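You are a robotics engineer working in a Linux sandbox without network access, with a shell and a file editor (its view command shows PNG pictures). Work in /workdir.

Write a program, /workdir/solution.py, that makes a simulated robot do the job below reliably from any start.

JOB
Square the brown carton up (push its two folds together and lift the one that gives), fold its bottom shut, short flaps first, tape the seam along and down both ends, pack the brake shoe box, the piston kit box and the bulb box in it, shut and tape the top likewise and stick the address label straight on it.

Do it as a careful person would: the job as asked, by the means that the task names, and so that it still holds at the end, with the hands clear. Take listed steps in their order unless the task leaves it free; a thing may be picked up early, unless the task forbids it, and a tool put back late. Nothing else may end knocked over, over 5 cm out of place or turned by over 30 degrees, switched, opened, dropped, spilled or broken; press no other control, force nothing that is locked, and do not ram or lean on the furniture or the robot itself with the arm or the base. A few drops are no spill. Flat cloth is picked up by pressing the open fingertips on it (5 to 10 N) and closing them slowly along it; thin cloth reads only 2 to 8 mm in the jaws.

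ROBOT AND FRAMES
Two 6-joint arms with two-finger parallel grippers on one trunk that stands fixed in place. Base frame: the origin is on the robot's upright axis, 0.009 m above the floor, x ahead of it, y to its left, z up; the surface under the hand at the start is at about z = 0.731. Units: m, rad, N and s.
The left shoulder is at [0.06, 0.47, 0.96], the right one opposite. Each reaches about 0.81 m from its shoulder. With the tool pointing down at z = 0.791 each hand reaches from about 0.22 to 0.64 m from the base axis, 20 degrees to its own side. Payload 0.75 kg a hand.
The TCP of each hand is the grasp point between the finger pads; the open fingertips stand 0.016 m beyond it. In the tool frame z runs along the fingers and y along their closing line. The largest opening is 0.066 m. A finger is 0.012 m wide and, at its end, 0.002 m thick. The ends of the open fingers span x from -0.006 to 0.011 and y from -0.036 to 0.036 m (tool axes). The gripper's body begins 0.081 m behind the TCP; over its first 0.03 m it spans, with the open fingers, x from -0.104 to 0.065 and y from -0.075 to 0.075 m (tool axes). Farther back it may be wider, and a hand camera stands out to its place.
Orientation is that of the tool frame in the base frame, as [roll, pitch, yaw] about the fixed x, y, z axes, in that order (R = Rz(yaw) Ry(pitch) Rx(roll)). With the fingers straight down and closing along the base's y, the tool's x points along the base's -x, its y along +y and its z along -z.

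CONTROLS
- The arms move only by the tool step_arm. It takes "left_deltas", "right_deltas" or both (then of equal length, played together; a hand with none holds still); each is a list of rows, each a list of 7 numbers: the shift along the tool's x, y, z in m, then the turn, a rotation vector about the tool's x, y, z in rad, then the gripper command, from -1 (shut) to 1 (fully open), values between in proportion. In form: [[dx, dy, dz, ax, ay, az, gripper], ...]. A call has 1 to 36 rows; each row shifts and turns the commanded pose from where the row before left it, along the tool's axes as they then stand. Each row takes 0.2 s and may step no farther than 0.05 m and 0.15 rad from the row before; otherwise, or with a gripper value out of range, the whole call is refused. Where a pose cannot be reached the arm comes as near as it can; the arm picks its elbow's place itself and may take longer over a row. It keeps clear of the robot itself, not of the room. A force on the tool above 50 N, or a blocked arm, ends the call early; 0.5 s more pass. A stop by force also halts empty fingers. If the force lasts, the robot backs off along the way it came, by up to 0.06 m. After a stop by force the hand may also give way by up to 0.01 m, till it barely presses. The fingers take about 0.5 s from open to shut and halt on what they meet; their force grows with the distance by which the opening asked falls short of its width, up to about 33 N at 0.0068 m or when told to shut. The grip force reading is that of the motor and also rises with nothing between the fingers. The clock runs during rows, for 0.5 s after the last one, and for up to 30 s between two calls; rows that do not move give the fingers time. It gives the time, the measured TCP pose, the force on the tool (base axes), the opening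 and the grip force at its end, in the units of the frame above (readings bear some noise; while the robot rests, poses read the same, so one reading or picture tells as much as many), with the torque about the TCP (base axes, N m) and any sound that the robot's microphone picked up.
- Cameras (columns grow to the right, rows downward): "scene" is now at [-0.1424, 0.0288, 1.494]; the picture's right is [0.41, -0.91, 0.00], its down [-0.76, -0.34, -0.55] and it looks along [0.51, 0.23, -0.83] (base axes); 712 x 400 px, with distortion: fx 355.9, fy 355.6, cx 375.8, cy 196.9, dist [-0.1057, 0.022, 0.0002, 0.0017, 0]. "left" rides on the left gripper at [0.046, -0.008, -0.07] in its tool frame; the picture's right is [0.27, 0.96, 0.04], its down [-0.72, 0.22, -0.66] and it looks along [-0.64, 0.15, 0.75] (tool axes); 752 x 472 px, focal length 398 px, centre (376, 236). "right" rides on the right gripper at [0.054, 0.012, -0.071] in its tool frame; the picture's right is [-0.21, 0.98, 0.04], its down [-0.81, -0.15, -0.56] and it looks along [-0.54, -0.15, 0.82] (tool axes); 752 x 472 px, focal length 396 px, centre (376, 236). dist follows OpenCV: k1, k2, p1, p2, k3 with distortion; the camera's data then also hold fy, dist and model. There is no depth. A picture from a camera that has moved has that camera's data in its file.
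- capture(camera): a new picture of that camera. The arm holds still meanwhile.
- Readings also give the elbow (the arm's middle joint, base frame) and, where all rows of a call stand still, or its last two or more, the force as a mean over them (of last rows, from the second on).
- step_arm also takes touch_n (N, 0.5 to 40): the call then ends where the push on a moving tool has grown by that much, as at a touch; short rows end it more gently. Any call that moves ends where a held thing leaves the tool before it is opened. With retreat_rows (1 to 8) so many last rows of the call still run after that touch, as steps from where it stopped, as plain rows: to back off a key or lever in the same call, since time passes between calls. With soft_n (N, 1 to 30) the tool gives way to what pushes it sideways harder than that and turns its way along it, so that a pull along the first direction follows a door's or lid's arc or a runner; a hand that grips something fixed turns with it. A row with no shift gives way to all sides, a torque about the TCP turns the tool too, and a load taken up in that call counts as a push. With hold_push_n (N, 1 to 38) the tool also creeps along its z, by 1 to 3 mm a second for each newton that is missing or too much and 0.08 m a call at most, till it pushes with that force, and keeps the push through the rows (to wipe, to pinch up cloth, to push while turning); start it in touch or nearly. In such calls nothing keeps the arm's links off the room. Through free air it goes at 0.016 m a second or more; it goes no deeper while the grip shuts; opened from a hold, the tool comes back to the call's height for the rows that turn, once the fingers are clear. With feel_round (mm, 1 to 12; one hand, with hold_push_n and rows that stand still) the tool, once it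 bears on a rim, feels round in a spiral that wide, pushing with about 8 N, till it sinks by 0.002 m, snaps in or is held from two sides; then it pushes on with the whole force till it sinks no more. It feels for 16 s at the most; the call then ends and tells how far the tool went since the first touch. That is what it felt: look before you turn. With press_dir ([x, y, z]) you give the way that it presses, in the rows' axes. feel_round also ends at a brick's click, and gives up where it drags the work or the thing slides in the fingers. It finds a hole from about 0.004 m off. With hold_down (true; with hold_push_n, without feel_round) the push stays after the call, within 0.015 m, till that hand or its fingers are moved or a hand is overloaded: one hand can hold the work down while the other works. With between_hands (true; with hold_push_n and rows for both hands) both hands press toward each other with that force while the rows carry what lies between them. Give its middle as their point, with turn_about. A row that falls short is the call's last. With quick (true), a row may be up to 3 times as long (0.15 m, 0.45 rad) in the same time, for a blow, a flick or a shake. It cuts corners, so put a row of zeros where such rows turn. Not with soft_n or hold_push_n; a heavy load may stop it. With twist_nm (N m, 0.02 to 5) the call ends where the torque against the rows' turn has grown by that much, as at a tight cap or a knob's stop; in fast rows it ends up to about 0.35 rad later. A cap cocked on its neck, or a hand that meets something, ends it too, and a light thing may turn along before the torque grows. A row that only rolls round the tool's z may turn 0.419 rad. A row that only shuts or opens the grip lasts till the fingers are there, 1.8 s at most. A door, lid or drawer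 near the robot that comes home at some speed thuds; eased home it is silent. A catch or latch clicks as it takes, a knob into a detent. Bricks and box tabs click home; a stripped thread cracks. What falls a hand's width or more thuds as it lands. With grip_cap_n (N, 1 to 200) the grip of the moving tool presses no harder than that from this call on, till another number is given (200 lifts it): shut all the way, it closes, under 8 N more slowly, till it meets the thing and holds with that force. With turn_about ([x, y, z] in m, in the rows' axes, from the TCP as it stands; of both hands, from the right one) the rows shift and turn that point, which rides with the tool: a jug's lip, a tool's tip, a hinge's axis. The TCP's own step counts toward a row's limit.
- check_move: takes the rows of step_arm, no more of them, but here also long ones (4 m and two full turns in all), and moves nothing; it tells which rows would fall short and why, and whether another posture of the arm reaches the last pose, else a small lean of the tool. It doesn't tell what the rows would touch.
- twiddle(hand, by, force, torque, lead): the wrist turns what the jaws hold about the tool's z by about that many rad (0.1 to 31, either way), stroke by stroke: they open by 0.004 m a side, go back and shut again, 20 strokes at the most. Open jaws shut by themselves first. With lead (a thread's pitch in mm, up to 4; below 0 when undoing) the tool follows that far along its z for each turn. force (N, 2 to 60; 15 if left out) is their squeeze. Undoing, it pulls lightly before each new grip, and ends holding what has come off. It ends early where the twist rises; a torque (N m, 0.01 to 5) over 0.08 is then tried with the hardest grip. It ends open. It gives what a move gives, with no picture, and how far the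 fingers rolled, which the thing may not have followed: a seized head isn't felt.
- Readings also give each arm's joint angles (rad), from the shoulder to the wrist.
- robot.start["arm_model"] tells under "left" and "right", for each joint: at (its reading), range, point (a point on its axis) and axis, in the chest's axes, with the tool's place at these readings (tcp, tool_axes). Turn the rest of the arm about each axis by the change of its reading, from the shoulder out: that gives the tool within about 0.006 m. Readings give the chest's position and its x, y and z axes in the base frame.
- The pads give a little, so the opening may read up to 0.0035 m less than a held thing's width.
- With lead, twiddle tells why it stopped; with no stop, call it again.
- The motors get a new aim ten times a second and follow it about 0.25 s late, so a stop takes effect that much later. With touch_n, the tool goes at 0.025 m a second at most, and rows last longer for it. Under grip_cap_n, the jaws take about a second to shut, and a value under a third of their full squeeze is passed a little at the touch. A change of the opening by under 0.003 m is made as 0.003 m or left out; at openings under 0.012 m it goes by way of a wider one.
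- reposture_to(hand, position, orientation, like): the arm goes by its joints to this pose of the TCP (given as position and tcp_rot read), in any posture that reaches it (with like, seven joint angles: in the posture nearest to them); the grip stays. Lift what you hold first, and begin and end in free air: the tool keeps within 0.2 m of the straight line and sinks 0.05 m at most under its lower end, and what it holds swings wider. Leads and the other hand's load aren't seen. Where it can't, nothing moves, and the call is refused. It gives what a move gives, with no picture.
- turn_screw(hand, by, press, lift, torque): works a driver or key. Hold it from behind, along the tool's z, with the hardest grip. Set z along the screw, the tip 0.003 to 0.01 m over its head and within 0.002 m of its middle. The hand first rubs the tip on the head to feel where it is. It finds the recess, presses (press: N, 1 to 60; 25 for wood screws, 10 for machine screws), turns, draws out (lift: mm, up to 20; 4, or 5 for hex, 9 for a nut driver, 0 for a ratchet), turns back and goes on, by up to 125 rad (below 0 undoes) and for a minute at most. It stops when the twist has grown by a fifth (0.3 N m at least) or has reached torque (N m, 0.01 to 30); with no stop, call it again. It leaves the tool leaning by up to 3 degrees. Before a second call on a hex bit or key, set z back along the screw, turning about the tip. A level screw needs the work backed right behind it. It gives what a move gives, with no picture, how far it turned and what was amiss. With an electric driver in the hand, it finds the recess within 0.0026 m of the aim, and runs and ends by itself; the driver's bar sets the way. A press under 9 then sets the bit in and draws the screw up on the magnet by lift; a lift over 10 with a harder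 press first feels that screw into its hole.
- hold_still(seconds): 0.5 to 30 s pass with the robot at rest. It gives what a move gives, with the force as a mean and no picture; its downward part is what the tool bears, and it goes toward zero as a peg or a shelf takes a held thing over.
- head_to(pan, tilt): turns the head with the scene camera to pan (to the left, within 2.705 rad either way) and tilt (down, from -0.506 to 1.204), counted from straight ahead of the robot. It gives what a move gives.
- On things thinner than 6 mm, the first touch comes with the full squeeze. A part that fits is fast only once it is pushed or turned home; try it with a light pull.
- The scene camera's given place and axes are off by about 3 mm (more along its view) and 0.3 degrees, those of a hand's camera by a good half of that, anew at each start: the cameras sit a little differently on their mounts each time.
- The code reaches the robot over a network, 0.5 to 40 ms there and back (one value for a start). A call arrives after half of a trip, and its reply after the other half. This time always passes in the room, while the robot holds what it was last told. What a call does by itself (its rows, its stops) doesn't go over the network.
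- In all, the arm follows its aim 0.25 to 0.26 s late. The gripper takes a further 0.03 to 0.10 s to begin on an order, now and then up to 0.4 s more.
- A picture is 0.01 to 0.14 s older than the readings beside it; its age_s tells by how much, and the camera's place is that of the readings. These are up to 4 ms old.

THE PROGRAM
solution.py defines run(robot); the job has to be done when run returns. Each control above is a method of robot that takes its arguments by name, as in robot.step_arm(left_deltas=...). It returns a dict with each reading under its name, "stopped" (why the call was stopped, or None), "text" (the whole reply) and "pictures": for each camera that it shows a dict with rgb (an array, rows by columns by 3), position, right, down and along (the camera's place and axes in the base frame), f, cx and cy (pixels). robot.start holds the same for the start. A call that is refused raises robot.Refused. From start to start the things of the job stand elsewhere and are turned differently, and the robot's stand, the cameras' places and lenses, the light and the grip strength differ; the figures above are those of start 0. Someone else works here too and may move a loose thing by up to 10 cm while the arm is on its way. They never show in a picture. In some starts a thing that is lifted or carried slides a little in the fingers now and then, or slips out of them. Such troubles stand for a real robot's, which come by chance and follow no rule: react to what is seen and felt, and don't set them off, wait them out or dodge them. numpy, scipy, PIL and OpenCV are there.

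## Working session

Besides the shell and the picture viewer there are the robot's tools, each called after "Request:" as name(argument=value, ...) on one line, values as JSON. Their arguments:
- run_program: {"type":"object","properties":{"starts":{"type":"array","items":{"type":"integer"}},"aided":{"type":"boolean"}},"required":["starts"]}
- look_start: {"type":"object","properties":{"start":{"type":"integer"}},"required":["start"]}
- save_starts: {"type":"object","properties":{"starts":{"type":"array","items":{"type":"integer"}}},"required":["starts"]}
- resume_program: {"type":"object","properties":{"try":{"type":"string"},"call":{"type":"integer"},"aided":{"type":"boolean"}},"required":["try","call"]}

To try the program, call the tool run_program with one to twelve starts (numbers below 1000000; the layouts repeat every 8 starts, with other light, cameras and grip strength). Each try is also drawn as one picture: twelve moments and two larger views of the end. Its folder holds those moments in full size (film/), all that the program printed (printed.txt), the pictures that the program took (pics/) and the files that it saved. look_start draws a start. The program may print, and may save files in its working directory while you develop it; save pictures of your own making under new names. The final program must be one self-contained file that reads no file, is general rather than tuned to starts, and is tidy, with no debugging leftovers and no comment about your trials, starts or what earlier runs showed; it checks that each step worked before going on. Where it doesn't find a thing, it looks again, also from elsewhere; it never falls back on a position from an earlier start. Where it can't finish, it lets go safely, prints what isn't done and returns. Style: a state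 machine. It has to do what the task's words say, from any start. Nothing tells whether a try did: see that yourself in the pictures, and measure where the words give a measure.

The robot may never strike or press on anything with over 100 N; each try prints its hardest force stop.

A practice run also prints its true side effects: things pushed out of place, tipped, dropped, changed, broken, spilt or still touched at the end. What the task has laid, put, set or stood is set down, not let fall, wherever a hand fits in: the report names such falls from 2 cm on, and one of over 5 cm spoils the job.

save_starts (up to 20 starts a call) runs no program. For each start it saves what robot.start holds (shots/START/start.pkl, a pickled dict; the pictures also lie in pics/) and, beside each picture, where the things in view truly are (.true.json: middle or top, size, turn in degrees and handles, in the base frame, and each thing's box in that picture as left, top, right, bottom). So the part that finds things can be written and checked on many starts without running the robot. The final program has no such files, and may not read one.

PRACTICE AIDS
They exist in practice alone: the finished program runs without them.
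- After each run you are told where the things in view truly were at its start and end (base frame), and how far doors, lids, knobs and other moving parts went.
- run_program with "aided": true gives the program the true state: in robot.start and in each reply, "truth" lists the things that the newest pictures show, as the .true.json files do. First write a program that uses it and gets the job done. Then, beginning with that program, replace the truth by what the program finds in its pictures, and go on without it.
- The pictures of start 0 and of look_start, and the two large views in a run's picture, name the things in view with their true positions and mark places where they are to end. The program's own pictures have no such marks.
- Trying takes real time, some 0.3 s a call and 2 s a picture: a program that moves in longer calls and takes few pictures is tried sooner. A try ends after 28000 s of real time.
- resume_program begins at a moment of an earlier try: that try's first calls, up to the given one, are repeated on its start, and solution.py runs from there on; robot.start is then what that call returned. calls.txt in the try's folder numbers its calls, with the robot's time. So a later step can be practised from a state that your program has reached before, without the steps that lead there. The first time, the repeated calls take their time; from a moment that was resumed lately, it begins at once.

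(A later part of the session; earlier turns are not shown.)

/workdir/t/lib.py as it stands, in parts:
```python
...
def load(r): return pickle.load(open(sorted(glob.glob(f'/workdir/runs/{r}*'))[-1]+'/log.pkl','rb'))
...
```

```bash
cd /workdir && cat p/d_job.py
```

```text
# ---------------------------------------------------------------- the job

PARK = {hand: Pose(vec(0.33, -0.35 * SIDE[hand], 1.12), axes(-Z, -X)) for hand in HANDS}
VIEWPOINTS = ((0, 55, 0, 0.36), (-35, 55, 10, 0.3), (-30, 65, 80, 0.3), (0, 75, 130, 0.3), (20, 60, 60, 0.22), (35, 55, -10, 0.3),
              (30, 65, -80, 0.3), (0, 75, -130, 0.3), (-20, 60, -60, 0.22))
WORK_PLACE = ((0.395, 0.015), (-0.09, 0.03), (rad(-63), 0))
REST_PLACE = ((0.38, 0.05), (-0.08, 0.08), (rad(-75), 0.2))
PACK_PLACE = ((0.35, 0.05), (-0.04, 0.06), (rad(-90), 0.17))
CLAMP_GAP, SQUEEZE, BOX_BITE = 0.043, 0.01, 0.02


def clamp(middle, yaw, roll_deg, dips_deg, clearance):
    """Both hands' fingertips on the end walls; they hold only while the dips stay under about 16 degrees."""
    along = level(yaw)
    up, poses = turn(along, rad(roll_deg)) @ Z, {}
    for hand, dip in zip(HANDS, rad(dips_deg)):
        inward = -SIDE[hand] * along
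        spot = middle - inward * (LENGTH / 2 + CARD + clearance + 0.006 * abs(sin(dip)))
        poses[hand] = fingertips(spot, axes(inward * cos(dip) - up * sin(dip), -up), CLAMP_GAP)
    return poses


def pinch(carton, hand, side, angle_deg, gap=None):
    """The hand at its own end of a long flap that stands at that angle."""
    flap = carton.flap(side, rad(angle_deg))
    inward = -SIDE[hand] * carton.R[:, 0]
    R = axes(inward * cos(rad(22)) - flap.R[:, 2] * sin(rad(22)), -flap.R[:, 2])
    return fingertips(flap.at(0, 0, 0.048) - inward * (LENGTH / 2 - 0.022), R, gap)


def gun_hand(lid, along, height, lean_deg):
    """The right hand's pose for a place of the roller; the handle leans by lean_deg the way the gun travels."""
    u, lean = lid.R[:, 0], rad(lean_deg)
    gun = np.column_stack([u * sin(lean) - Z * cos(lean), u * cos(lean) + Z * sin(lean), -lid.R[:, 1]])
    return Pose(lid.at(along, 0, height) + gun @ (GUN_GRIP - GUN_ROLLER), gun @ GUN_IN_HAND)


def viewing(hand, target, aside_deg, dip_deg, roll_deg, away):
    """The hand pose from which its camera sees a target above the fingers."""
    sight = dipped(level(heading(target - SHOULDER[hand]) + SIDE[hand] * rad(aside_deg)), dip_deg)
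    R = turn(sight, SIDE[hand] * rad(roll_deg)) @ axes(sight, -Z) @ turn(Y, rad(28))
    return Pose(target - sight * away - R @ vec(0.05, 0, -0.07), R, WIDE)


def box_grip(box):
    """The left hand across a box, leaning along it as it will in the carton."""
    along = box.R[:, 0] * -np.sign(box.R[1, 0])
    spot = box.p + along * max(0, box.size[0] / 2 - 0.036) + Z * (box.size[2] - BOX_BITE)
    return fingertips(spot, axes(dipped(along, 65), -along), box.size[1] + 0.016, x=0)


def box_slot(carton, slot, size, height):
    """The left hand with a box at a height over its place: slots 1 and -1 are at the carton's ends, 0 between them."""
    w = carton.R[:, 1]
    lean, aside = mix((rad(12), 0), (rad(18) * slot, 0.059 * slot), np.interp(height, [0.06, 0.18], [1, 0]))
    spot = carton.at(aside, 0.026, 1.5 * CARD - HEIGHT / 2 + height + size[2] - BOX_BITE + abs(sin(lean)) * size[1] / 2)
    return fingertips(spot, turn(w, -lean) @ axes(dipped(w, 65), -w), x=0)


class Job:
    """A state machine: each state is a method that does one step, checks it and names the next state."""

    def __init__(self, robot):
        self.arms = Arms(robot)
        self.eyes = Eyes(robot, self.arms)
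        self.state = 'survey'
        self.upright = False
        self.table = self.carton = self.gun = self.label = None
        self.boxes = []

    def run(self):
        while self.state != 'done':
            checkpoint(self)  #D
            self.state = getattr(self, self.state)()
        checkpoint(self)  #D

    def look(self):
        self.carton = self.eyes.follow(self.carton)
        return self.carton

    def survey(self):
        arms, eyes = self.arms, self.eyes
        arms.reply = arms.robot.head_to(pan=0, tilt=0.95)
        for hand in HANDS:
            arms.take_up(hand)
        arms.swing(**PARK)
        views = [eyes.view()]
        carton = eyes.find_carton(views[0])
        for hand in HANDS:
            for viewpoint in VIEWPOINTS:
                pose = viewing(hand, carton.at(SIDE[hand] * 0.06, 0, 0), *viewpoint)
                if spare_reach(hand, pose) > 0.02 and joint_room(best_posture(hand, [pose])) > 0.1:
                    arms.swing(**{hand: pose})
                    views.append(eyes.view(hand))
            arms.swing(**{hand: PARK[hand]})
        self.carton, shares = eyes.calibrate(views + [eyes.view()], carton)
        self.table, self.gun, self.label, self.boxes = eyes.find_rest(self.carton)
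        return 'square'

    def square(self):
        arms, carton = self.arms, self.look()
        u, foot = carton.R[:, 0], carton.wall(NEAR).at(0, -CARD / 2, 0)

        def left(height, out, tilt_deg=20):
            return fingertips(foot - u * (LENGTH / 2 + out) + Z * height, axes(dipped(u, 90 - tilt_deg), -u), 0.053, x=-0.004)

        def right(height, out, tilt_deg=25):
            return fingertips(foot + u * (LENGTH / 2 + WIDTH + out) + Z * height, axes(dipped(-u, 90 - tilt_deg), u), 0.053, x=-0.002)

        def opened(angle):
            shift = np.interp(angle, [24, 70], [-0.01, 0.08])
            radius = WIDTH - np.interp(angle, [12, 24, 60, 80, 95, 120], [0.036, 0.014, 0.004, 0.002, 0.004, 0.002])
            height = CARD + radius * sin(rad(angle)) + np.interp(angle, [12, 50], [0.02, 0])
            give = np.interp(angle, [12, 24, 50, 80, 96], [-0.004, 0, 0.003, 0.002, 0.008])
            return {'left': left(np.interp(angle, [12, 24, 50, 96], [0.002, 0.012, 0.012, 0.03]), give - shift, np.interp(angle, [40, 96], [20, 56])),
                    'right': right(height, shift + radius * cos(rad(angle)) - WIDTH, np.interp(angle, [20, 60, 90, 135], [25, 30, 25, 15]))}

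        arms.swing(left=left(0.06, 0.01), right=right(0.06, 0.012))
        arms.line(0.01, left(0.015, 0.008), right(0.02, 0.008))
        arms.settle(*HANDS)
        arms.line(0.005, left(0.002, 0.006), right(0.011, 0.006))
        arms.settle('right')
        height = 0.011
        for out in (-0.004, -0.012, -0.02, -0.03, -0.04, -0.048):
            arms.line(0.005, right=right(height, out))
            height += 0.7 * (right(0.011, out).p - arms.pose('right').p)[2]
        arms.line(0.005, right=right(0.045, -0.048))
        note('up')  #D
        arms.sweep(lambda s: opened(12 + 84 * s), 35)
        note('96')  #D
        arms.line(0.01, left(0.05, -0.04, 56))
        arms.line(0.025, left(0.2, 0.15, 40))
        arms.sweep(lambda s: {'right': opened(96 + 49 * s)['right']}, 20)
        note('145')  #D
        arms.line(0.008, right=arms.pose('right').moved(Z * 0.09 + u * 0.05), rest=6)
        arms.line(0.025, right=right(0.25, 0.1, 40))
        self.carton = carton.varied(vec(0, 0, 0, 0, rad(81), 0, 0, 0, 0, 0))
        return 'stand'

    def stand(self):
        self.carry(WORK_PLACE, (0, 13, 13, 0.023), (-90, -8, -13, 0.012))
        return 'fold_short'

    def free_place(self, carton, place, needs):
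        """The carton set down as near to a place as leaves room for it and for the hands' poses that needs() lists."""
        blocks = [block for thing in (self.gun, self.label, *self.boxes) for block in thing.blocks()]
        wish, play = np.array(place).T
        foot = np.min(np.vstack(carton.solids())[:, 2])
        carton = carton.varied(vec(*wish[:2] - carton.p[:2], self.table.p[2] - foot, wish[2] - heading(carton.R[:, 0])))
        corners = (np.vstack(carton.solids()) - carton.p) @ carton.R

        def merit(change):
            moved = carton.varied(change)
            hull = solid(moved, (corners.max(0) + corners.min(0)) / 2, np.ptp(corners, axis=0))
            margins = [min(distance(hull, block), distance(block, hull)) - 0.01 for block in blocks]
            margins.append((moved.p - self.table.p) @ self.table.R[:, 0] - 0.025)
            for hand, pose in needs(moved):
                points = np.vstack(hand_solids(pose, CLAMP_GAP))
                margins += [spare_reach(hand, pose) - 0.015, min(distance(points, block) for block in blocks) + 0.005]
            return -np.sum(np.minimum(np.array(margins) - 0.02, 0) ** 2) - 0.02 * norm(change * (1, 1, 1, 0.15)) ** 2

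        steps = np.linspace(-1, 1, 7)
        return carton.varied(max((np.insert(play * (x, y, yaw), 2, 0) for x in steps for y in steps for yaw in steps[::3]), key=merit))

    def carry(self, place, first, last, needs=lambda carton: []):
        """Takes the carton between both hands and sets it down near a place, rolled as the hands roll.

        first and last hold the hands' roll, their two dips and the grip's height over the carton's middle."""
        arms, carton = self.arms, self.look()
        quarter = turn(carton.R[:, 0], rad(last[0] - first[0]))
        lever = Z * first[3] + quarter[2] * last[3]
        corners = np.vstack(carton.solids()) - carton.p - lever
        goal = self.free_place(replace(carton, R=quarter @ carton.R), place, lambda moved: [
            *needs(moved), *clamp(moved.at(*carton.R.T @ lever), heading(moved.R[:, 0]), last[0], last[1:3], 0.01).items()])

        def hands(s, clearance, lift=0.0):
            middle, yaw, roll, *dips = mix(*[(end.at(*carton.R.T @ lever), heading(end.R[:, 0]), *grip[:3])
                                             for end, grip in ((carton, first), (goal, last))], s)
            middle[2] = self.table.p[2] + lift - np.min(corners @ turn(carton.R[:, 0], rad(roll - first[0]))[2])
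            return clamp(middle, yaw, roll, dips, clearance)

        arms.swing(**{hand: [hands(0, 0.04, 0.1)[hand], hands(0.5, 0)[hand], hands(1, 0)[hand]] for hand in HANDS})
        arms.line(**hands(0, 0.012))
        arms.settle(*HANDS)
        arms.line(0.004, **hands(0, -SQUEEZE))
        arms.line(0.006, **hands(0, -SQUEEZE, 0.028))
        note('lifted')  #D
        arms.sweep(lambda s: hands(s, -SQUEEZE, 0.028), 24)
        note('moved')  #D
        arms.line(0.005, **hands(1, -SQUEEZE, 0.002))
        arms.line(0.005, **hands(1, 0.015, 0.002))
        arms.line(**hands(1, 0.04, 0.1))
        self.carton = goal

    def fold_short(self):
        arms, found = self.arms, self.look()
        skew = found.shape[0] - np.pi / 2

        def push(angle_deg, squared, off=0.0, up=0.0):
            carton = replace(found, R=turn(Z, skew * squared) @ found.R, shape=found.shape - np.eye(6)[0] * skew * min(squared, 1))
            u, w = carton.R[:, 0], carton.R[:, 1]
            poses = {}
            for hand, side in zip(HANDS, (LEFT, RIGHT)):
                dip = np.interp(angle_deg, [0, 90, 120, 145], [45, 52, 68, 80])
                R = turn(u, rad(8)) @ axes(dipped(-SIDE[hand] * u, dip), -w)
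                poses[hand] = fingertips(carton.flap(side, rad(angle_deg)).at(0, -0.003 - off, 0.045) + w * 0.012 + Z * up, R, 0)
            return poses

        arms.swing(**{hand: [push(0, 0, 0.06, 0.02)[hand], push(90, 1)[hand], push(140, 1)[hand]] for hand in HANDS})
        arms.line(**push(0, 0, 0.012))
        arms.settle(*HANDS, within=0.003)
        most = 130 if self.upright else 142
        keys = [(0, 0, 0.012), (0, 0, 0), (35, 0, 0), (55, 0.9, 0), (70, 1.5, 0), (100, 1.8, 0), (most, 1.8, 0), (65, 1.8, 0.01)]
        for a, b, count in zip(keys, keys[1:], (3, 7, 6, 6, 8, 10, 12)):
            arms.sweep(lambda s: push(*mix(a, b, s)), count)
            note(b[0])  #D
        arms.line(**push(30, 1.8, 0.03, 0.08))
        arms.swing(**PARK)
        self.carton = found.folded(0, 68, 0, 68)
        return 'fold_long'

    def fold_long(self):
        arms, carton = self.arms, self.look()
        lid, start = carton.lid(), carton.flap_deg(FAR)
        u, w = carton.R[:, 0], carton.R[:, 1]

        def hold(up):
            return fingertips(lid.at(-0.052, 0.012, up - 0.016), turn(u, rad(14)) @ axes(dipped(-u, 67), -w), WIDE, y=0.035)

        def roll(a, b):
            arms.sweep(lambda s: {'left': pinch(carton, 'left', FAR, a + (b - a) * s)}, 1 + int(abs(b - a) / 4))

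        grip = pinch(carton, 'left', FAR, start, 0.04)
        arms.swing(left=[grip.back(0.08).moved(Z * 0.03), grip, pinch(carton, 'left', FAR, 80)], right=hold(0.14))
        arms.line(left=grip.back(0.05))
        arms.line(left=grip, right=hold(0.06))
        arms.settle(*HANDS, within=0.002)
        arms.jaws('left', 0, 15)
        arms.line(0.005, right=hold(0))
        note('held')  #D
        roll(start, 44)
        note('44')  #D
        arms.line(0.01, right=hold(0.14))
        arms.swing(right=PARK['right'])
        roll(44, 76)
        roll(76, 38)
        arms.jaws('left', 0.03)
        arms.line(left=pinch(carton, 'left', FAR, 38).back(0.07))
        arms.swing(left=PARK['left'])
        self.carton = carton.folded(0, 86, 36, 86)
        return 'press_flaps'

    def press_flaps(self):
        arms, carton = self.arms, self.look()
        u, w = carton.R[:, 0], carton.R[:, 1]
        near, far = carton.flap_deg(NEAR), carton.flap_deg(FAR)

        def left(angle_deg, off=0.0, gap=0.0, lean_deg=12):
            spot = carton.flap(FAR, rad(angle_deg)).at(0.05, -0.002 - off, 0.047)
            R = turn(u, rad(-lean_deg)) @ axes(dipped(u, 62), -Z)
            return fingertips(spot, R, gap, x=0.009, y=gap / 2 + 0.001)

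        def right(angle_deg, off=0.0):
            spot = carton.flap(NEAR, rad(angle_deg)).at(-0.02, -0.003 - off, 0.047)
            return fingertips(spot, axes(dipped(w, 45 + angle_deg / 7), -u), 0)

        arms.swing(left=left(far, 0.012).back(0.08), right=[right(near, 0.05).moved(Z * 0.06), right(90)])
        arms.line(left=left(far, 0.012), right=right(near, 0.012))
        arms.line(0.005, left(far), right(near, 0.002))
        arms.sweep(lambda s: {'left': left(far + (90 - far) * s)}, 11)
        arms.line(0.004, arms.pressing('left', left(90), -Z * 10))
        note('pinned')  #D
        arms.sweep(lambda s: {'right': right(near + (90 - near) * s, -0.004)}, 18)
        arms.line(0.004, left(90, -0.005), arms.pressing('right', right(90), -Z * 7))
        note('flat')  #D
        arms.sweep(lambda s: {'left': left(90, -0.005, 0.052 * s)}, 8)
        note('open')  #D
        arms.line(0.004, arms.pressing('left', left(90, 0, 0.052, 0), -Z * 14))
        note('pressed')  #D
        arms.line(0.01, right=right(90).back(0.05))
        arms.line(0.03, right=right(90).back(0.08).moved(u * 0.2 + Z * 0.06))
        arms.swing(right=PARK['right'])
        self.carton = carton.folded(90, 90, 90, 90)
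        return 'take_gun'

    def take_gun(self):
        arms, gun = self.arms, self.eyes.follow(self.gun)
        self.gun = gun
        grip = Pose(gun.at(*GUN_GRIP), gun.R @ GUN_IN_HAND, 0.05)
        arms.swing(right=grip.back(0.2))
        arms.line(right=grip.back(0.05))
        arms.line(0.01, right=grip)
        arms.settle('right')
        arms.jaws('right', 0)
        note('grip')  #D
        arms.line(0.008, right=replace(grip, gap=0).back(0.04))
        arms.line(right=replace(grip, gap=0).back(0.25))
        return 'tape'

    def tape(self):
        arms, carton = self.arms, self.look()
        lid, u, w = carton.lid(), carton.R[:, 0], carton.R[:, 1]
        end, top = LENGTH / 2 + CARD + ROLLER_RADIUS, ROLLER_RADIUS
        bias, now = np.zeros(2), [end + 0.03, 0.03, -25, 0, 0]

        def at(along, height, lean_deg, push_u, push_z):
            along, height = vec(along, height) + bias
            pose = arms.pressing('right', gun_hand(lid, along, height, lean_deg), u * push_u + Z * push_z, lid.at(along, 0, height))
            return {'right': arms.pressing('right', pose, Z * GUN_WEIGHT, pose.at(*GUN_IN_HAND @ -GUN_GRIP))}

        def roll(*key, step=0.005, rest=1, feel=None):
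            count = 1 + int(max(norm(np.subtract(key, now)[:2]) / step, abs(key[2] - now[2]) / 3))
            arms.sweep(lambda s: at(*mix(now, key, s)), count, rest)
            now[:] = key
            roller = lid.R.T @ (arms.pose('right').at(*GUN_IN_HAND @ (GUN_ROLLER - GUN_GRIP)) - lid.p)
            if feel is not None:
                bias[feel] = np.clip(roller[2 * feel] - key[feel], -0.015, 0.015)
            note(I_([key[0]*1000, key[1]*1000, *key[2:]]), 'scene', 'roller', I_(roller * 1000), 'e', I_((arms.aim['right'] - arms.joints('right')) * 1000))  #D
            return roller[::2] - bias

        def hold(up):
            away = -u * cos(rad(70)) + w * sin(rad(70))
            return fingertips(lid.at(-0.085, 0.058, up), axes(dipped(-away, 55), np.cross(Z, away)), 0)

        arms.swing(right=[gun_hand(lid, *now[:3]), gun_hand(lid, end, -0.045, -30), gun_hand(lid, 0, 0, 10), gun_hand(lid, -end, -0.045, 52)])
        roll(end + 0.015, -0.048, -30, 0, 0, step=0.015)
        arms.heard = ''
        for force in (4, 5, 6, 7, 8, 9, 10):
            roll(end, -0.048, -30, -force, 0, rest=3, feel=0)
            if 'rip' in arms.heard:
                break
        roll(end, -0.048, -30, -force - 1, 0)
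        roll(end, -0.005, -30, -force - 1, 0, feel=0)
        for height in np.arange(0.005, 0.04, 0.005):
            along, risen = roll(end - 0.003, height, -30, -5, 0)
            if along < end - 0.008:
                break
        bias[1] = risen - top
        roll(end - 0.016, top + 0.003, -29, -2, 0)
        roll(end - 0.024, top, -28, 0, -8, feel=1)
        roll(0.07, top, -15, 0, -10, feel=1)
        arms.line(0.01, left=arms.pose('left').moved(Z * 0.04 - u * 0.01))
        arms.swing(left=hold(0.03))
        arms.line(0.005, left=arms.pressing('left', hold(0), -Z * 15))
        note('hold')  #D
        roll(0, top, 8, 0, -10, feel=1)
        roll(-0.06, top, 25, 0, -10, feel=1)
        roll(-0.105, top, 40, 0, -8, feel=1)
        roll(-end - 0.004, top - 0.003, 48, 0, -5)
        roll(-end - 0.004, -0.015, 56, 0, 0)
        roll(-end, -0.017, 56, 5, 0, rest=3, feel=0)
        roll(-end, -0.017, 56, 6, 0, rest=3, feel=0)
        roll(-end, -0.055, 56, 6, 0)
        roll(-end, -0.055, 35, 6, 0)
        roll(-end - 0.025, -0.05, 25, 0, 0)
        roll(-end - 0.04, 0.06, 15, 0, 0, step=0.012)
        roll(0.1, 0.1, 0, 0, 0, step=0.02)
        arms.line(0.01, left=hold(0.06))
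        return 'put_gun'

    def put_gun(self):
        arms, gun = self.arms, self.gun
        grip = Pose(gun.at(*GUN_GRIP), gun.R @ GUN_IN_HAND)
        arms.swing(left=PARK['left'], right=grip.back(0.25))
        arms.line(right=grip.back(0.04))
        arms.line(0.005, right=grip, rest=3)
        note('down')  #D
        arms.jaws('right', 0.05)
        arms.line(right=grip.back(0.2))
        arms.swing(right=PARK['right'])
        return 'take_label' if self.upright else 'tip_over'

    def tip_over(self):
        self.carry(REST_PLACE, (60, 12, 12, 0), (-30, 12, 12, 0.03),
                   lambda carton: clamp(carton.at(0, -0.036, -0.026), heading(carton.R[:, 0]), 80, (12, 12), 0.01).items())
        return 'set_upright'

    def set_upright(self):
        def needs(carton):
            carton = replace(carton, R=carton.R * (1, -1, -1))
            return [('left', box_slot(carton, slot, self.boxes[0].size, height)) for slot, height in ((0, 0.21), (0, 0.06), (-1, 0.06))]

        self.carry(PACK_PLACE, (80, 12, 12, 0.036), (-10, 13, 13, 0.026), needs)
        self.carton = Carton(self.carton.p, self.carton.R * (1, -1, -1), vec(np.pi - self.carton.shape[0], 0, 0, 0, 0, np.pi / 2))
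        self.upright = True
        self.arms.swing(**PARK)
        return 'pick_box'

    def pick_box(self):
        arms = self.arms
        self.boxes = sorted(map(self.eyes.follow, self.boxes), key=lambda box: box.p[0])
        grip = box_grip(self.boxes[0])
        arms.swing(left=grip.moved(Z * 0.1))
        arms.line(left=grip.moved(Z * 0.035))
        arms.settle('left')
        note('above', 'left')  #D
        arms.line(0.006, left=grip)
        arms.jaws('left', 0, 7.5)
        note('grip')  #D
        arms.line(0.008, left=arms.goal('left').moved(Z * 0.06))
        note('lifted')  #D
        return 'place_box'

    def place_box(self):
        arms, carton = self.arms, self.look()
        size, slot = self.boxes[0].size, (0, -1, 1)[len(self.boxes) - 1]

        def above(height):
            return box_slot(carton, slot, size, height)

        arms.swing(left=above(0.21).moved(carton.R @ vec(-0.25, 0.05, 0)))
        arms.line(left=above(0.21))
        arms.settle('left', within=0.002)
        note('over')  #D
        arms.sweep(lambda s: {'left': above(0.21 - 0.17 * s)}, 14)
        arms.line(0.005, left=above(0), rest=3)
        note('down')  #D
        arms.jaws('left', size[1] + 0.01)
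        arms.sweep(lambda s: {'left': above(0.2 * s)}, 16)
        arms.line(left=above(0.21).moved(carton.R @ vec(-0.25, 0.05, 0)))
        note('out')  #D
        self.boxes.pop(0)
        return 'pick_box' if self.boxes else 'shift'

    def shift(self):
        self.carry(WORK_PLACE, (0, 12, 12, 0.024), (0, 12, 12, 0))
        return 'fold_short'

    def take_label(self):
        arms, label = self.arms, self.eyes.follow(self.label)
        along = label.R[:, 0]
        grip = fingertips(label.at(0.014 - LABEL_LENGTH / 2, 0, 0), axes(dipped(along, 18), label.R[:, 1]), 0.02, x=0)
        arms.swing(left=grip.back(0.06).moved(Z * 0.1))
        arms.line(left=grip.back(0.04))
        arms.line(0.006, left=grip)
        arms.settle('left')
        arms.jaws('left', 0)
        grip = replace(grip, gap=0)
        arms.line(0.006, left=grip.moved(Z * 0.05 - along * 0.08))
        arms.line(0.01, left=grip.moved(Z * 0.14 - along * 0.13))
        return 'lay_label'

    def lay_label(self):
        arms, carton = self.arms, self.look()
        lid, u, w = carton.lid(), carton.R[:, 0], carton.R[:, 1]

        def left(angle_deg, gap=0.0):
            spot = lid.at(LABEL_LENGTH / 2 - 0.1 * cos(rad(angle_deg)), 0, 0.005 + 0.1 * sin(rad(angle_deg)))
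            return fingertips(spot, axes(dipped(u, 22), w), gap, x=0)

        arms.swing(left=left(35).moved(Z * 0.04))
        arms.line(0.01, left=left(35).moved(Z * 0.01))
        arms.settle('left')
        arms.sweep(lambda s: {'left': left(35 * (1 - s))}, 15)
        arms.jaws('left', 0.008)
        arms.line(0.004, left=left(0, 0.008).moved(-u * 0.03))
        arms.line(left=left(0, 0.008).moved(-u * 0.08 + Z * 0.08))
        return 'rub_label'

    def rub_label(self):
        arms, lid = self.arms, self.look().lid()
        spots = [fingertips(lid.at(along, 0, 0), axes(dipped(lid.R[:, 0], 65), -Z), 0.04, x=0.009) for along in np.linspace(0.047, -0.047, 6)]
        arms.swing(left=spots[-1].moved(Z * 0.06))
        for spot in spots:
            arms.line(left=spot.moved(Z * 0.012))
            arms.line(0.006, left=arms.pressing('left', spot, -Z * 9), rest=2)
            arms.line(0.01, left=spot.moved(Z * 0.015))
        arms.line(left=spots[-1].moved(Z * 0.08))
        arms.swing(**PARK)
        return 'done'
```

```bash
cd /workdir && cat p/z_dev.py t/dry3.py t/h.py mk2; ls runs | tail -5; ls shots
```

```text
import pickle, base64, traceback, time, zlib
np.set_printoptions(precision=4,suppress=True,linewidth=200)
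DEVOFF={0:[[0.32,0,-0.45,-0.54,1.11,-2.83],[-1.31,-0.1,-0.1,3.11,0.6,-1.52]],3:[[0.56,-0.14,0.57,-0.97,-1.76,-2.38],[0.9,-0.33,0.94,-0.86,-3.14,3.08]]}
def log(*a):
    with open('log.txt','a') as f: print(*a,file=f)
I_=lambda v:','.join(str(int(round(x))) for x in v)
class Spy:
    def __init__(s,robot): s.r=robot;s.start=robot.start;s.Refused=robot.Refused;s.n=DEV['call'];s.shots=[];s.T={};s.seen={};s.moved=set();s.saves=[];s.trace=[];s.job=None;s.snd=[]
    def __getattr__(s,name):
        def f(**k):
            r=getattr(s.r,name)(**k);s.n+=1
            if name=='capture':
                a=s.job.arms;p=dict(r['pictures'][k['camera']]);p['rgb']=cv2.imencode('.png',p['rgb'])[1].ravel()
                s.shots.append(dict(cam=k['camera'],tag=s.job.state,pic=p,off=dict(a.offset),err=dict(s.job.eyes.mount_error),job=plain({k:v for k,v in s.job.__dict__.items() if k not in('arms','eyes')}),r={k:v for k,v in {**a.reply,**r}.items() if k not in('pictures','truth')},truth=r.get('truth'),n=s.n))
                s.seen={t['name'].replace('brown carton ',''):t for t in r.get('truth') or []};s.T.update(s.seen)
            else:
                s.moved|={h for h in HANDS if h+'_deltas' in k}
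                s.trace.append((s.n,s.job.state,{h:(s.job.arms.aim[h]-s.job.arms.offset[h],s.job.arms.command(h),s.job.arms.lead[h],s.job.arms.trim[h],h+'_deltas' in k) for h in HANDS},{k:v for k,v in r.items() if k not in('pictures','truth')}))
                if r.get('stopped'): log('  STOP',s.n,r['stopped'])
                s.snd+=[l[7:] for l in r['text'].split('\n') if l.startswith('heard')]
                ex=[l for l in r['text'].split('\n') if not any(k in l for k in('time_s','_position','tcp_rot','_force','mean force','torque:','gripper_w','joint angles','elbow:','chest','head pan','joints allow','stops so','stopped in','heard'))]
                if ex and name!='check_move': log('  note',s.n,ex)
            return r
        return f
def note(tag='',cam='scene',*more):
    a=SPY.job.arms;T={}
    if cam and DEV['pics']: SPY.capture(camera=cam);SPY.shots[-1]['tag']=tag;T=SPY.seen
    log(' ',f'[{len(SPY.shots)-1}]' if T else '',tag,*[f"{h[0]}({I_(a.pose(h).p*1000)}) lag({I_(a.lag(h)*1000)}) F({I_(a.reply[h+'_force'])}) w{a.width(h)*1000:.0f}" for h in HANDS if h in SPY.moved],'|',
        *['sq%.0f'%(180-t['now'] if 'back' in n else t['now']) for n,t in T.items() if 'wall' in n][:1],*sorted(f"{''.join(w[0] for w in n.split()[1::-1])}{t['now']:.0f}" for n,t in T.items() if 'flap' in n and abs(t['now'])>1.5 and not(SPY.job.upright and 'bottom' in n and t['now']>88)),
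        *[f"{n[:3]}({I_(vec(*T[n]['centre'])*1000)}){T[n].get('yaw',0):.0f}/{T[n].get('tilt','')}" for n in DEV['watch'] if n in T],*SPY.snd,*more);SPY.moved=set();SPY.snd=[]
def checkpoint(job):
    d={k:v for k,v in job.__dict__.items() if k not in('arms','eyes')}
    SPY.saves.append((job.state,SPY.n,pickle.dumps((plain(d),plain({k:v for k,v in job.arms.__dict__.items() if k not in('robot','reply')}),plain({k:v for k,v in job.eyes.__dict__.items() if k not in('robot','arms')}),SPY.T)),{k:v for k,v in job.arms.reply.items() if k!='pictures'}))
    log(f"== {len(SPY.saves)-1} {job.state} call {SPY.n} t={job.arms.reply['time_s']:.0f}")
    if len(SPY.saves)>DEV['count'] or (len(SPY.saves)>1 and job.state==DEV['stop']): raise KeyboardInterrupt
def plain(v):
    if hasattr(v,'__dataclass_fields__'): return ('@',type(v).__name__,plain(v.__dict__))
    if isinstance(v,dict): return {k:plain(x) for k,x in v.items()}
    return [plain(x) for x in v] if isinstance(v,list) else v
def rich(v):
    if isinstance(v,tuple) and len(v)==3 and isinstance(v[0],str) and v[0]=='@': return globals()[v[1]](**rich(v[2]))
    if isinstance(v,dict): return {k:rich(x) for k,x in v.items()}
    return [rich(x) for x in v] if isinstance(v,list) else v
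def run(robot):
    global SPY
    SPY=Spy(robot);job=SPY.job=Job(SPY)
    if DEV['saved']:
        a,b,c,SPY.T=pickle.loads(base64.b64decode(DEV['saved']));job.__dict__.update(rich(a));job.arms.__dict__.update(rich(b));job.eyes.__dict__.update(rich(c))
    if DEV['state']: job.state=DEV['state']
    try: job.run()
    except KeyboardInterrupt: pass
    except Exception: log(traceback.format_exc()[-700:]);print('EXCEPTION')
    pickle.dump(SPY.shots,open('log.pkl','wb'));pickle.dump((SPY.saves,SPY.trace),open('saves.pkl','wb'))
# offline dry run with collision check on the layouts. dry3.py [layouts] [-s state,..] [-t mm] [-v]
exec(open('/workdir/t/h.py').read())
import argparse;from scipy.spatial import ConvexHull,cKDTree
ap=argparse.ArgumentParser();ap.add_argument('L',nargs='?',default='01234567');ap.add_argument('-s');ap.add_argument('-t',type=float,default=10);ap.add_argument('-v',action='store_true');ap.add_argument('-x');ap.add_argument('-k',action='store_true');A=ap.parse_args()
m.note=lambda *a,**k:None;m.checkpoint=lambda j:None;m.log=lambda *a:None
if A.x: exec(A.x,m.__dict__)
def dense(V,step):
    out=[V]
    for a,b,c in V[ConvexHull(V).simplices]:
        n=int(max(norm(b-a),norm(c-a),norm(c-b))/step)+1;out.append([a+(b-a)*i/n+(c-a)*j/n for i in range(n+1) for j in range(n+1-i)])
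    out=np.vstack(out);_,i=np.unique(np.round(out/step).astype(int),axis=0,return_index=True);return np.vstack([V,out[i]])
O=Pose(np.zeros(3),np.eye(3));HS=[dense(v,0.012) for v in hand_solids(O,0)];NAMES=['f','f','rail','cam','motor','wrist']
def layout(n):
    T={t['name']:t for f in glob.glob(f'/workdir/shots/{n+8}/pics/*.true.json')+glob.glob(f'/workdir/shots/{n}/pics/*.true.json') for t in json.load(open(f))['things']}
    X_=json.load(open('/workdir/t/extra.json')).get(str(n),{});T={**X_,**T};z=T['bulb box']['foot_top_z'][0]
    P=lambda k,h,d=0:(vec(*T[k]['centre'][:2],z+h),turn(Z,rad(T[k]['yaw']+d)))
    T['brown carton']['centre'][2]=z+0.002;lab=Label(*P('address label',FEEDER_HEIGHT,90));lf=Pose(*P('carton leaflet',0,90))
    return dict(carton=flat_truth(T),table=Pose(vec([.27,.22,.32,.22,.27,.32,.27,.27][n],0,z),lf.R),gun=Gun(*P('red tape gun',0.029)),label=lab,leaf=lf,
        boxes=[Box(*P(k,0),T[k]['size'][0]/BOXES[k][1][0],k) for k in BOXES])
class Mock:
    class Refused(Exception): pass
    def __init__(s,n):
        s.start=pickle.load(open(f'/workdir/shots/{n}/start.pkl','rb'));s.W=layout(n);s.q={h:np.delete(s.start[h+'_joint angles'],2) for h in HANDS};s.g={h:WIDE for h in HANDS};s.cmd={h:forward(h,s.q[h]) for h in HANDS};s.worst={};s.t=0;s.held={}
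    def rep(s):
        r=dict(s.start,stopped=None,text='heard: rip');a=s.job.arms
        for h in HANDS: r[h+'_joint angles']=list(np.insert(a.aim[h],2,0));r[h+'_gripper_width']=s.width(h)
        return r
    def width(s,h):
        st=s.job.state
        return max(s.g[h],s.job.boxes[0].size[1] if h=='left' and st in('pick_box','place_box') else 0.022 if h=='right' and st in('take_gun','tape','put_gun') else 0.003 if st=='fold_long' else 0)
    def say(s,key,d):
        if d*1000<A.t:
            f=[x for x in traceback.extract_stack() if x.filename=='s' and hasattr(Job,x.name) and x.name!='run'][-1]
            key=(s.job.state+'^'*s.job.upright,key);s.worst[key]=min(s.worst.get(key,(9,)),(d,f.lineno-getattr(Job,f.name).__code__.co_firstlineno))
    def pts(s,h):
        P=forward(h,s.q[h]);g=s.width(h);out=[(n,P.p+(V+Y*g/2*k)@P.R.T) for n,V,k in zip(NAMES,HS,(-1,1,0,0,0,0))];st=s.job.state
        fa=arm_solids(h,s.q[h],g)[6];out.append(('arm',np.vstack([fa[::2]+(fa[1::2]-fa[::2])*t for t in np.linspace(0,0.92,12)])))
        if s.g[h]<0.001 and h=='right' and st in('take_gun','tape','put_gun'):
            G=Gun(P.at(*GUN_IN_HAND@-GUN_GRIP),P.R@GUN_IN_HAND);out+=[('GUN',np.vstack(G.solids())),('ROLLER',solid(G,GUN_ROLLER,(.025,.025,.058),DRUM))]
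        if s.g[h]<0.001 and h=='left' and st in('pick_box','place_box'):
            b=s.job.boxes[0];loc=s.held.setdefault(b.name,(dense(b.solids()[0],0.015)-P.p)@P.R);out.append(('BOX',P.p+loc@P.R.T))
        return out
    def check(s,hands):
        j=s.job;W=s.W;st=j.state;z=W['table'].p[2];c=j.carton or W['carton']
        if A.s and st not in A.s.split(',') or A.k: return
        P={h:s.pts(h) for h in HANDS};lf=W['leaf']
        obs=[('leaf',solid(Pose(lf.at(-0.096,0,0),lf.R@turn(Y,rad(36))),Z*0.163,(0.004,0.42,0.327))),('deck',solid(O,(-0.13,0,0.54),(0.6,1.2,0.6))),('table',solid(W['table'],(0.3,0,-0.1),(0.6,2,0.2))),('fence',solid(lf,(-0.3,0.73,0.1),(0.8,0.2,0.54)))]
        obs+=[('feeder',b) for b in W['label'].blocks()]+[(b.name[:3],b.solids()[0]) for b in (j.boxes[st in('pick_box','place_box','fetch_box'):] if j.table else W['boxes'])]
        if st not in('take_gun','tape','put_gun'): obs+=[('gun',b) for b in W['gun'].blocks()]
        carrying=[x.name for x in traceback.extract_stack()]
        if not('carry' in carrying and 'swing' not in carrying) and st!='square':
            cs=c.solids();obs+=[('wall',b) for b in cs[::3]]
            if 'swing' in carrying or 'box' in st: obs+=[('flap',b) for b in cs[1::3]]
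        for h in hands:
            al=np.vstack([v for n,v in P[h]])
            for on,B in obs:
                if distance(al,B)*1000<A.t:
                    for n,V in P[h]:
                        if on=='table' and n in('GUN','ROLLER','BOX') or on=='wall' and n in('f','ROLLER','BOX') and 'swing' not in carrying: continue
                        s.say(f'{h[0]}.{n}-{on}',distance(V,B))
        L,R=P.values();tr=cKDTree(np.vstack([v for n,v in L]));own=np.concatenate([[n]*len(v) for n,v in L])
        for n,V in R:
            d,i=tr.query(V,distance_upper_bound=0.05)
            if d.min()<0.05: s.say(f'r.{n}-l.{own[i[d.argmin()]]}',d.min()-0.006)
    def step_arm(s,**k):
        hs=[h for h in HANDS if h+'_deltas' in k];N=len(k[hs[0]+'_deltas']);assert N<=36;s.t+=N*0.2+0.5
        for i in range(N):
            for h in hs:
                r=np.array(k[h+'_deltas'][i]);P=s.cmd[h];P=s.cmd[h]=Pose(P.at(*r[:3]),P.R@from_rotvec(r[3:6]));q=joint_path(h,s.q[h],[P])[0];assert abs(r[6])<=1
                if not A.s or s.job.state in A.s:
                    if s.t>6: s.say(h[0]+'.reach',spare_reach(h,P)-0.01)
                    s.say(h[0]+'.q%d'%(1+np.minimum(q-JOINT_LOW,JOINT_HIGH-q).argmin()),deg(joint_room(q))/1000);s.say(h[0]+'.jump',(0.45-np.abs(q-s.q[h]).max())/10)
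                s.q[h]=q;s.g[h]=0.033*(r[6]+1)
            if i%2==0 or i==N-1: s.check(hs)
        if A.v and (not A.s or s.job.state in A.s): print(s.job.state,*[f'{h[0]} {I_(deg(s.q[h]))}' for h in hs])
        return s.rep()
    def reposture_to(s,hand,like,**k):
        s.q[hand]=np.delete(like,2);s.cmd[hand]=forward(hand,s.q[hand]);return s.rep()
    def __getattr__(s,n): return lambda **k:s.rep()
Arms.command=lambda s,h:s.aim[h]
_p=Arms.pressing
def pressing(s,hand,pose,force,point=None):
    s.robot.say(hand[0]+'.reach',spare_reach(hand,_p(s,hand,pose,force,point))-0.01);return pose
Arms.pressing=pressing
class Ideal(Eyes):
    view=lambda s,*a:None
    follow=lambda s,t,*a,**k:t
    def find_carton(s,v): return s.robot.W['carton']
    def calibrate(s,v,c): s.robot.nv=len(v);return c,[1]
    def find_rest(s,c): return [s.robot.W[k] for k in('table','gun','label')]+[list(s.robot.W['boxes'])]
if os.path.exists('/workdir/t/ideal.py'): exec(open('/workdir/t/ideal.py').read())
m.Eyes=Ideal
def one(n):
    r=Mock(n);j=r.job=Job(r);out=[];places=[]
    try:
        while j.state!='done':
            st=j.state;j.state=getattr(j,st)()
            if st in('stand','tip_over','set_upright','shift'): places.append(f'({I_([*j.carton.p[:2]*1000,deg(heading(j.carton.R[:,0]))])})')
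            if st==A.s=='survey': break
    except Trouble as e: out.append(f'  {st}: {e} '+str([x.lineno-getattr(Job,x.name).__code__.co_firstlineno for x in traceback.extract_tb(e.__traceback__) if hasattr(Job,x.name)]))
    by={}
    for (st,k),(d,ln) in r.worst.items(): by.setdefault(st,[]).append(f'{k} {d*1000:.0f}@{ln}')
    return '\n'.join([f'L{n} t={r.t:.0f} views {r.nv} '+' '.join(places)]+[f'  {st}: '+', '.join(v) for st,v in by.items()]+out)
from multiprocessing import Pool
with Pool(2) as p:
    for o in p.imap(one,map(int,A.L)): print(o)
import sys,types,pickle,glob,json,time,os,numpy as np
m=types.ModuleType('sol');sys.modules['sol']=m
exec(compile(''.join(open(f).read() for f in sorted(glob.glob('/workdir/p/*.py'))),'s','exec'),m.__dict__);from sol import *
sys.path.insert(0,'/workdir/t');from mont import mont
class Fake:
    def __init__(s,r): s.start=r
def rundir(r): return sorted(glob.glob('/workdir/runs/'+r+'*'))[-1]
def shots(r): return pickle.load(open((r if '/' in r else rundir(r))+'/log.pkl','rb'))
def mkview(l,off=None,err=None):
    a=Arms(Fake(l['r']));p=dict(l['pic'])
    if p['rgb'].ndim==1: p['rgb']=cv2.imdecode(p['rgb'],1)
    off=l.get('off') if off is None else off;err=l.get('err') if err is None else err
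    if off: a.offset=off
    v=View(l['cam'],p,a,err[l['cam']] if err else np.zeros(6));v.raw=p['rgb'];return v
def draw(v,*things,crop=None,s=1,reach=3):
    im=v.raw[...,::-1].copy();im[v.blind>0]=im[v.blind>0]*0.7+np.array([50,0,0]);im=cv2.resize(im,None,fx=s,fy=s,interpolation=cv2.INTER_CUBIC if s>1 else cv2.INTER_AREA)
    for t in things:
        W,N=v.outline(t.solids())
        for p in v.project(W@np.vstack(t.solids())): cv2.circle(im,tuple(np.int32((p+.5)*s)),1,(0,0,255),-1)
        for p in v.edges(t,reach).pixels: cv2.circle(im,tuple(np.int32((p+.5)*s)),1,(0,255,0),-1)
    if crop:
        c=np.int32(v.project(things[0].p)*s);w,h=np.int32(np.array(crop)*s);im=cv2.getRectSubPix(im,(int(w),int(h)),(float(c[0]),float(c[1])))
    return im
def flat_truth(T):
    T={t['name'].replace('brown carton ',''):t for t in T} if isinstance(T,list) else T
    u=level(rad(T['brown carton']['yaw']));u*=-np.sign(u[1]);R=np.column_stack([u,Z,np.cross(u,Z)])
    return Carton(vec(*T['brown carton']['centre'])+R@(level(rad(2))*0.075+Y*0.002),R,rad([2,0,0,0,0,0]))
def diff(a,b,per=np.pi): return f"d({I_((a.p-b.p)*1000)}) {deg(wrap(heading(a.R[:,0])-heading(b.R[:,0]),per)):.1f}"
#!/usr/bin/env python3
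# mk2 [-r RUN -i SAVE] [-state S] [-stop S] [-n count] [-w watch,..] [-q] [-final]
import argparse,glob,pickle,base64,re
ap=argparse.ArgumentParser()
for o in('-r','-state','-stop'): ap.add_argument(o)
ap.add_argument('-i',type=int,default=-1);ap.add_argument('-n',type=int,default=999);ap.add_argument('-w',default='brown carton');ap.add_argument('-q',action='store_true');ap.add_argument('-final',action='store_true')
a=ap.parse_args();F=sorted(glob.glob('/workdir/p/*.py'))
if a.final: s=''.join(l for f in F if 'dev' not in f for l in open(f) if not l.rstrip().endswith('#D')).rstrip()+'\n'
else:
    D=dict(call=0,saved=None,state=a.state,stop=a.stop,count=a.n,watch=a.w.split(','),pics=not a.q,reply=None)
    if a.r:
        run=sorted(glob.glob('/workdir/runs/'+a.r+'*'))[-1];st,n,blob,r=pickle.load(open(run+'/saves.pkl','rb'))[0][a.i]
        D.update(call=n,saved=base64.b64encode(blob).decode());pickle.dump(r,open('/tmp/reply.pkl','wb'));print('resume',run.split('/')[-1],'call',n,st)
    s=''.join(open(f).read() for f in F)+f'DEV={D!r}\n'
open('/workdir/solution.py','w').write(s);compile(s,'solution.py','exec')
071_start3
072_start3
073_start3
074_start3
075_start3
0
1
10
11
12
13
14
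15
2
3
4
5
6
7
8
9
```

```bash
cd /workdir && python3 - <<'E'
import json,glob
for n in range(8):
    T={t['name']:t for f in glob.glob(f'/workdir/shots/{n+8}/pics/*.true.json')+glob.glob(f'/workdir/shots/{n}/pics/*.true.json') for t in json.load(open(f))['things']}
    print(n,[k for k in('brown carton','red tape gun','carton leaflet','address label','bulb box','piston kit box','brake shoe box') if k not in T])
    if n in(1,2,3):
        for k,t in T.items():
            if n==1 and 'carton' in k or n==2 and not 'brown carton ' in k or n==3 and 'carton' in k: print('   ',k,t['centre'],t.get('yaw'))
E
python3 - <<'E'
import cv2,glob,numpy as np
ims=[cv2.imread(glob.glob(f'/workdir/shots/{n}/pics/*scene.png')[0]) for n in (1,2,10,5)]
cv2.imwrite('/workdir/t/a.png',np.vstack([np.hstack(ims[:2]),np.hstack(ims[2:])]))
E
```

```text
0 []
1 ['brown carton']Traceback (most recent call last):
  File "<stdin>", line 7, in <module>
KeyError: 'centre'
```

View /workdir/t/a.png

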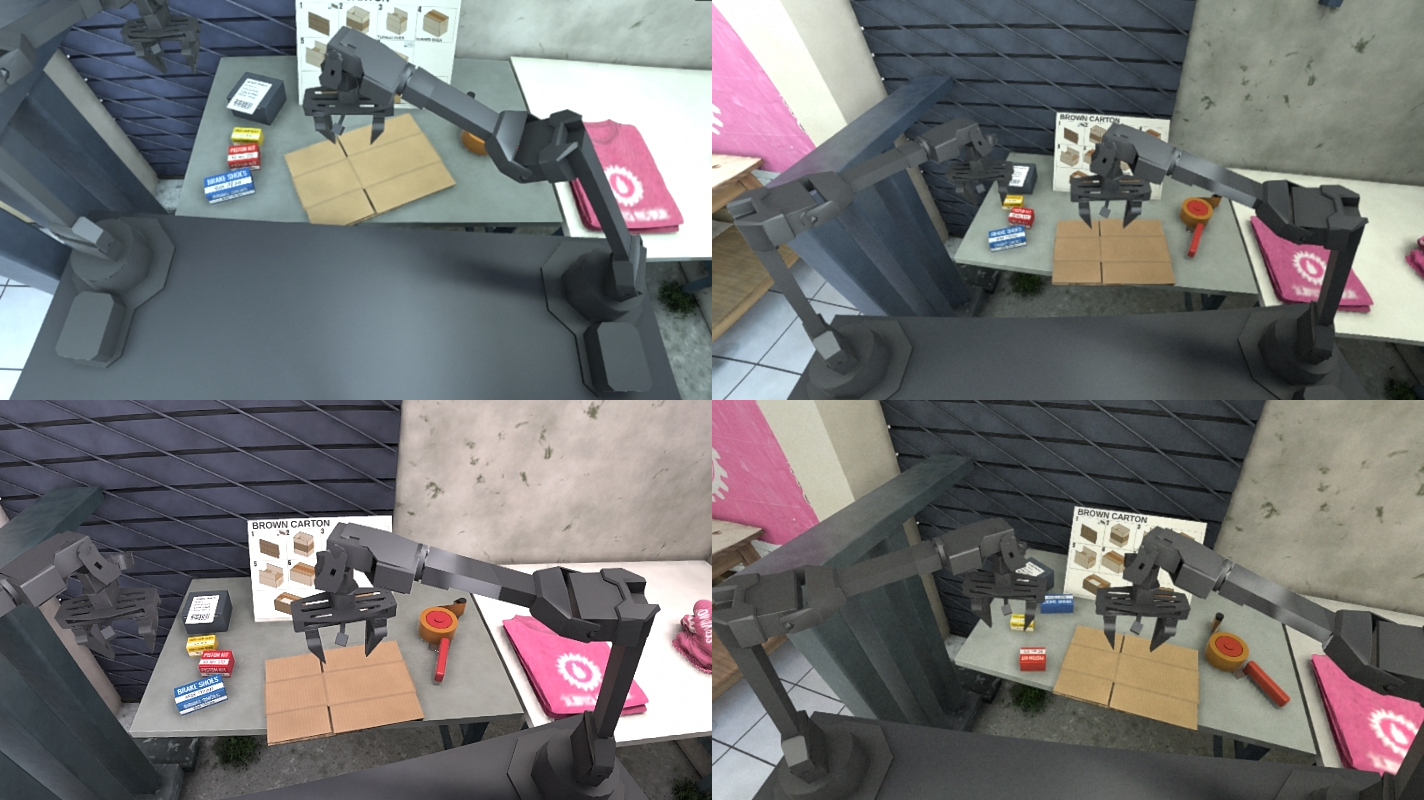

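```bash
cd /workdir && cat > t/extra.json <<'E'
{"1":{"brown carton":{"centre":[0.375,-0.03,0.74],"yaw":-64}},"2":{"red tape gun":{"centre":[0.51,-0.37,0.76],"yaw":-25},"carton leaflet":{"centre":[0.72,-0.1,0.86],"yaw":-92}},"3":{"red tape gun":{"centre":[0.512,-0.348,0.762],"yaw":-6}}}
E
python3 t/dry3.py -s survey 2>&1 | tail -30
```

```text
L0 t=65 views 18 
L1 t=61 views 20 
L2 t=64 views 18 
L3 t=63 views 20 
L4 t=62 views 16 
L5 t=62 views 18 
L6 t=65 views 16 
L7 t=65 views 16 
```

```bash
cd /workdir && time python3 t/dry3.py -t 5 2>&1 | tail -90
```

```text
L0 t=742 views 18 (395,-90,-63) (397,-80,-75) (300,-60,-80) (395,-90,-63)
  square: r.f-gun -7@19, l.f-table -3@21
  press_flaps: r.f-l.f -5@27, r.cam-l.rail -1@25, r.rail-l.wrist -1@25, r.rail-l.motor 5@27, r.q4 -3@28
  tape: l.reach -5@58
  put_gun: l.reach -2@3
  place_box^: l.cam-flap -1@11, l.cam-wall -1@12, l.wrist-flap -0@12, l.motor-flap 5@12, l.rail-flap -1@12
  pick_box^: l.f-feeder -2@8
  press_flaps^: r.cam-l.rail 4@25, r.q4 -4@28, r.jump -575@28
  take_label^: l.f-feeder -10@6
  rub_label: the left hand cannot reach [ 0.41  -0.119  0.874] [5]
L1 t=298 views 20 (395,-90,-63)
  square: r.f-gun -27@25, l.f-table -3@21, l.jump -8@32, l.q6 5@31
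  press_flaps: r.f-l.f -4@27, r.cam-l.rail -1@25, r.rail-l.wrist -1@27, r.rail-l.motor 4@27, r.q4 -3@28
  tape: l.reach -1@43
  tape: the left hand cannot reach [0.417 0.016 1.   ] [58]
L2 t=444 views 18 (395,-80,-63) (363,-80,-86) (367,-40,-90)
  square: r.f-gun -12@25, l.f-table -3@21
  press_flaps: r.f-l.f -5@27, r.cam-l.rail -1@25, r.rail-l.wrist -1@25, r.rail-l.motor 5@27, r.q4 -2@28
  tape: l.reach 0@58
  put_gun: l.reach 3@3
  place_box^: l.cam-flap -1@12, l.cam-wall -1@12, l.wrist-flap 1@12, l.rail-flap -1@12
  pick_box: the left hand cannot reach [0.65  0.232 0.866] [4]
L3 t=777 views 20 (395,-60,-63) (380,-53,-75) (350,-40,-90) (385,-60,-63)
  square: l.f-table -3@21
  press_flaps: r.f-l.f -5@27, r.cam-l.rail -1@25, r.rail-l.wrist -1@25, r.rail-l.motor 5@27, r.q4 0@28
  tape: r.GUN-l.arm -0@52
  set_upright: l.wrist-deck -3@18
  place_box^: l.cam-flap -1@12, l.cam-wall -1@12, l.wrist-flap 1@12, l.rail-flap -1@12
  pick_box^: l.f-feeder -6@8
  shift^: r.cam-gun 4@26
  press_flaps^: r.cam-l.rail 4@25, r.q4 -1@28
  take_label^: l.f-feeder -10@6
  rub_label^: l.reach 3@7
L4 t=295 views 16 (395,-100,-63)
  square: r.f-gun -16@21, l.f-table -3@21, l.cam-bra -2@31
  press_flaps: r.f-l.f -5@27, r.cam-l.rail -1@25, r.rail-l.wrist -1@25, r.rail-l.motor 5@27, r.q4 -5@28
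  tape: l.reach -7@43
  tape: the left hand cannot reach [0.417 0.006 0.987] [58]
L5 t=303 views 18 (395,-90,-63)
  square: l.f-pis -4@21, l.f-table -3@21, l.cam-pis -3@29
  press_flaps: r.f-l.f -5@27, r.cam-l.rail -1@25, r.rail-l.wrist -1@25, r.rail-l.motor 5@27, r.q4 -3@28
  tape: l.reach -1@43
  tape: the left hand cannot reach [0.417 0.016 0.999] [58]
L6 t=452 views 16 (395,-90,-63) (380,-80,-75) (333,-40,-80)
  square: l.q2 -4@29, r.f-gun 1@25, l.f-table -3@21, l.reach -3@29, l.cam-bra 5@31, l.cam-bul 2@31
  press_flaps: r.f-l.f -4@27, r.cam-l.rail -1@25, r.rail-l.wrist -1@27, r.rail-l.motor 4@27, r.q4 -3@28
  tape: l.reach -6@58
  put_gun: l.reach -4@3
  set_upright: l.wrist-deck -1@20
  place_box^: l.cam-flap -1@15, l.cam-wall -1@12, l.wrist-flap 1@12, l.rail-flap -1@15
  pick_box: the left hand cannot reach [0.556 0.095 0.871] [4]
L7 t=269 views 16 (395,-120,-63)
  square: r.f-gun -2@25, l.q2 -1@29, l.f-table -3@21, l.reach 2@29
  press_flaps: r.f-l.f -4@27, r.cam-l.rail -1@25, r.rail-l.wrist -1@27, r.rail-l.motor 4@27, r.q4 -4@28, r.jump -577@28
  tape: the left hand cannot reach [ 0.417 -0.014  0.955] [43]
real	0m20.293s
user	0m39.359s
sys	0m0.246s
```

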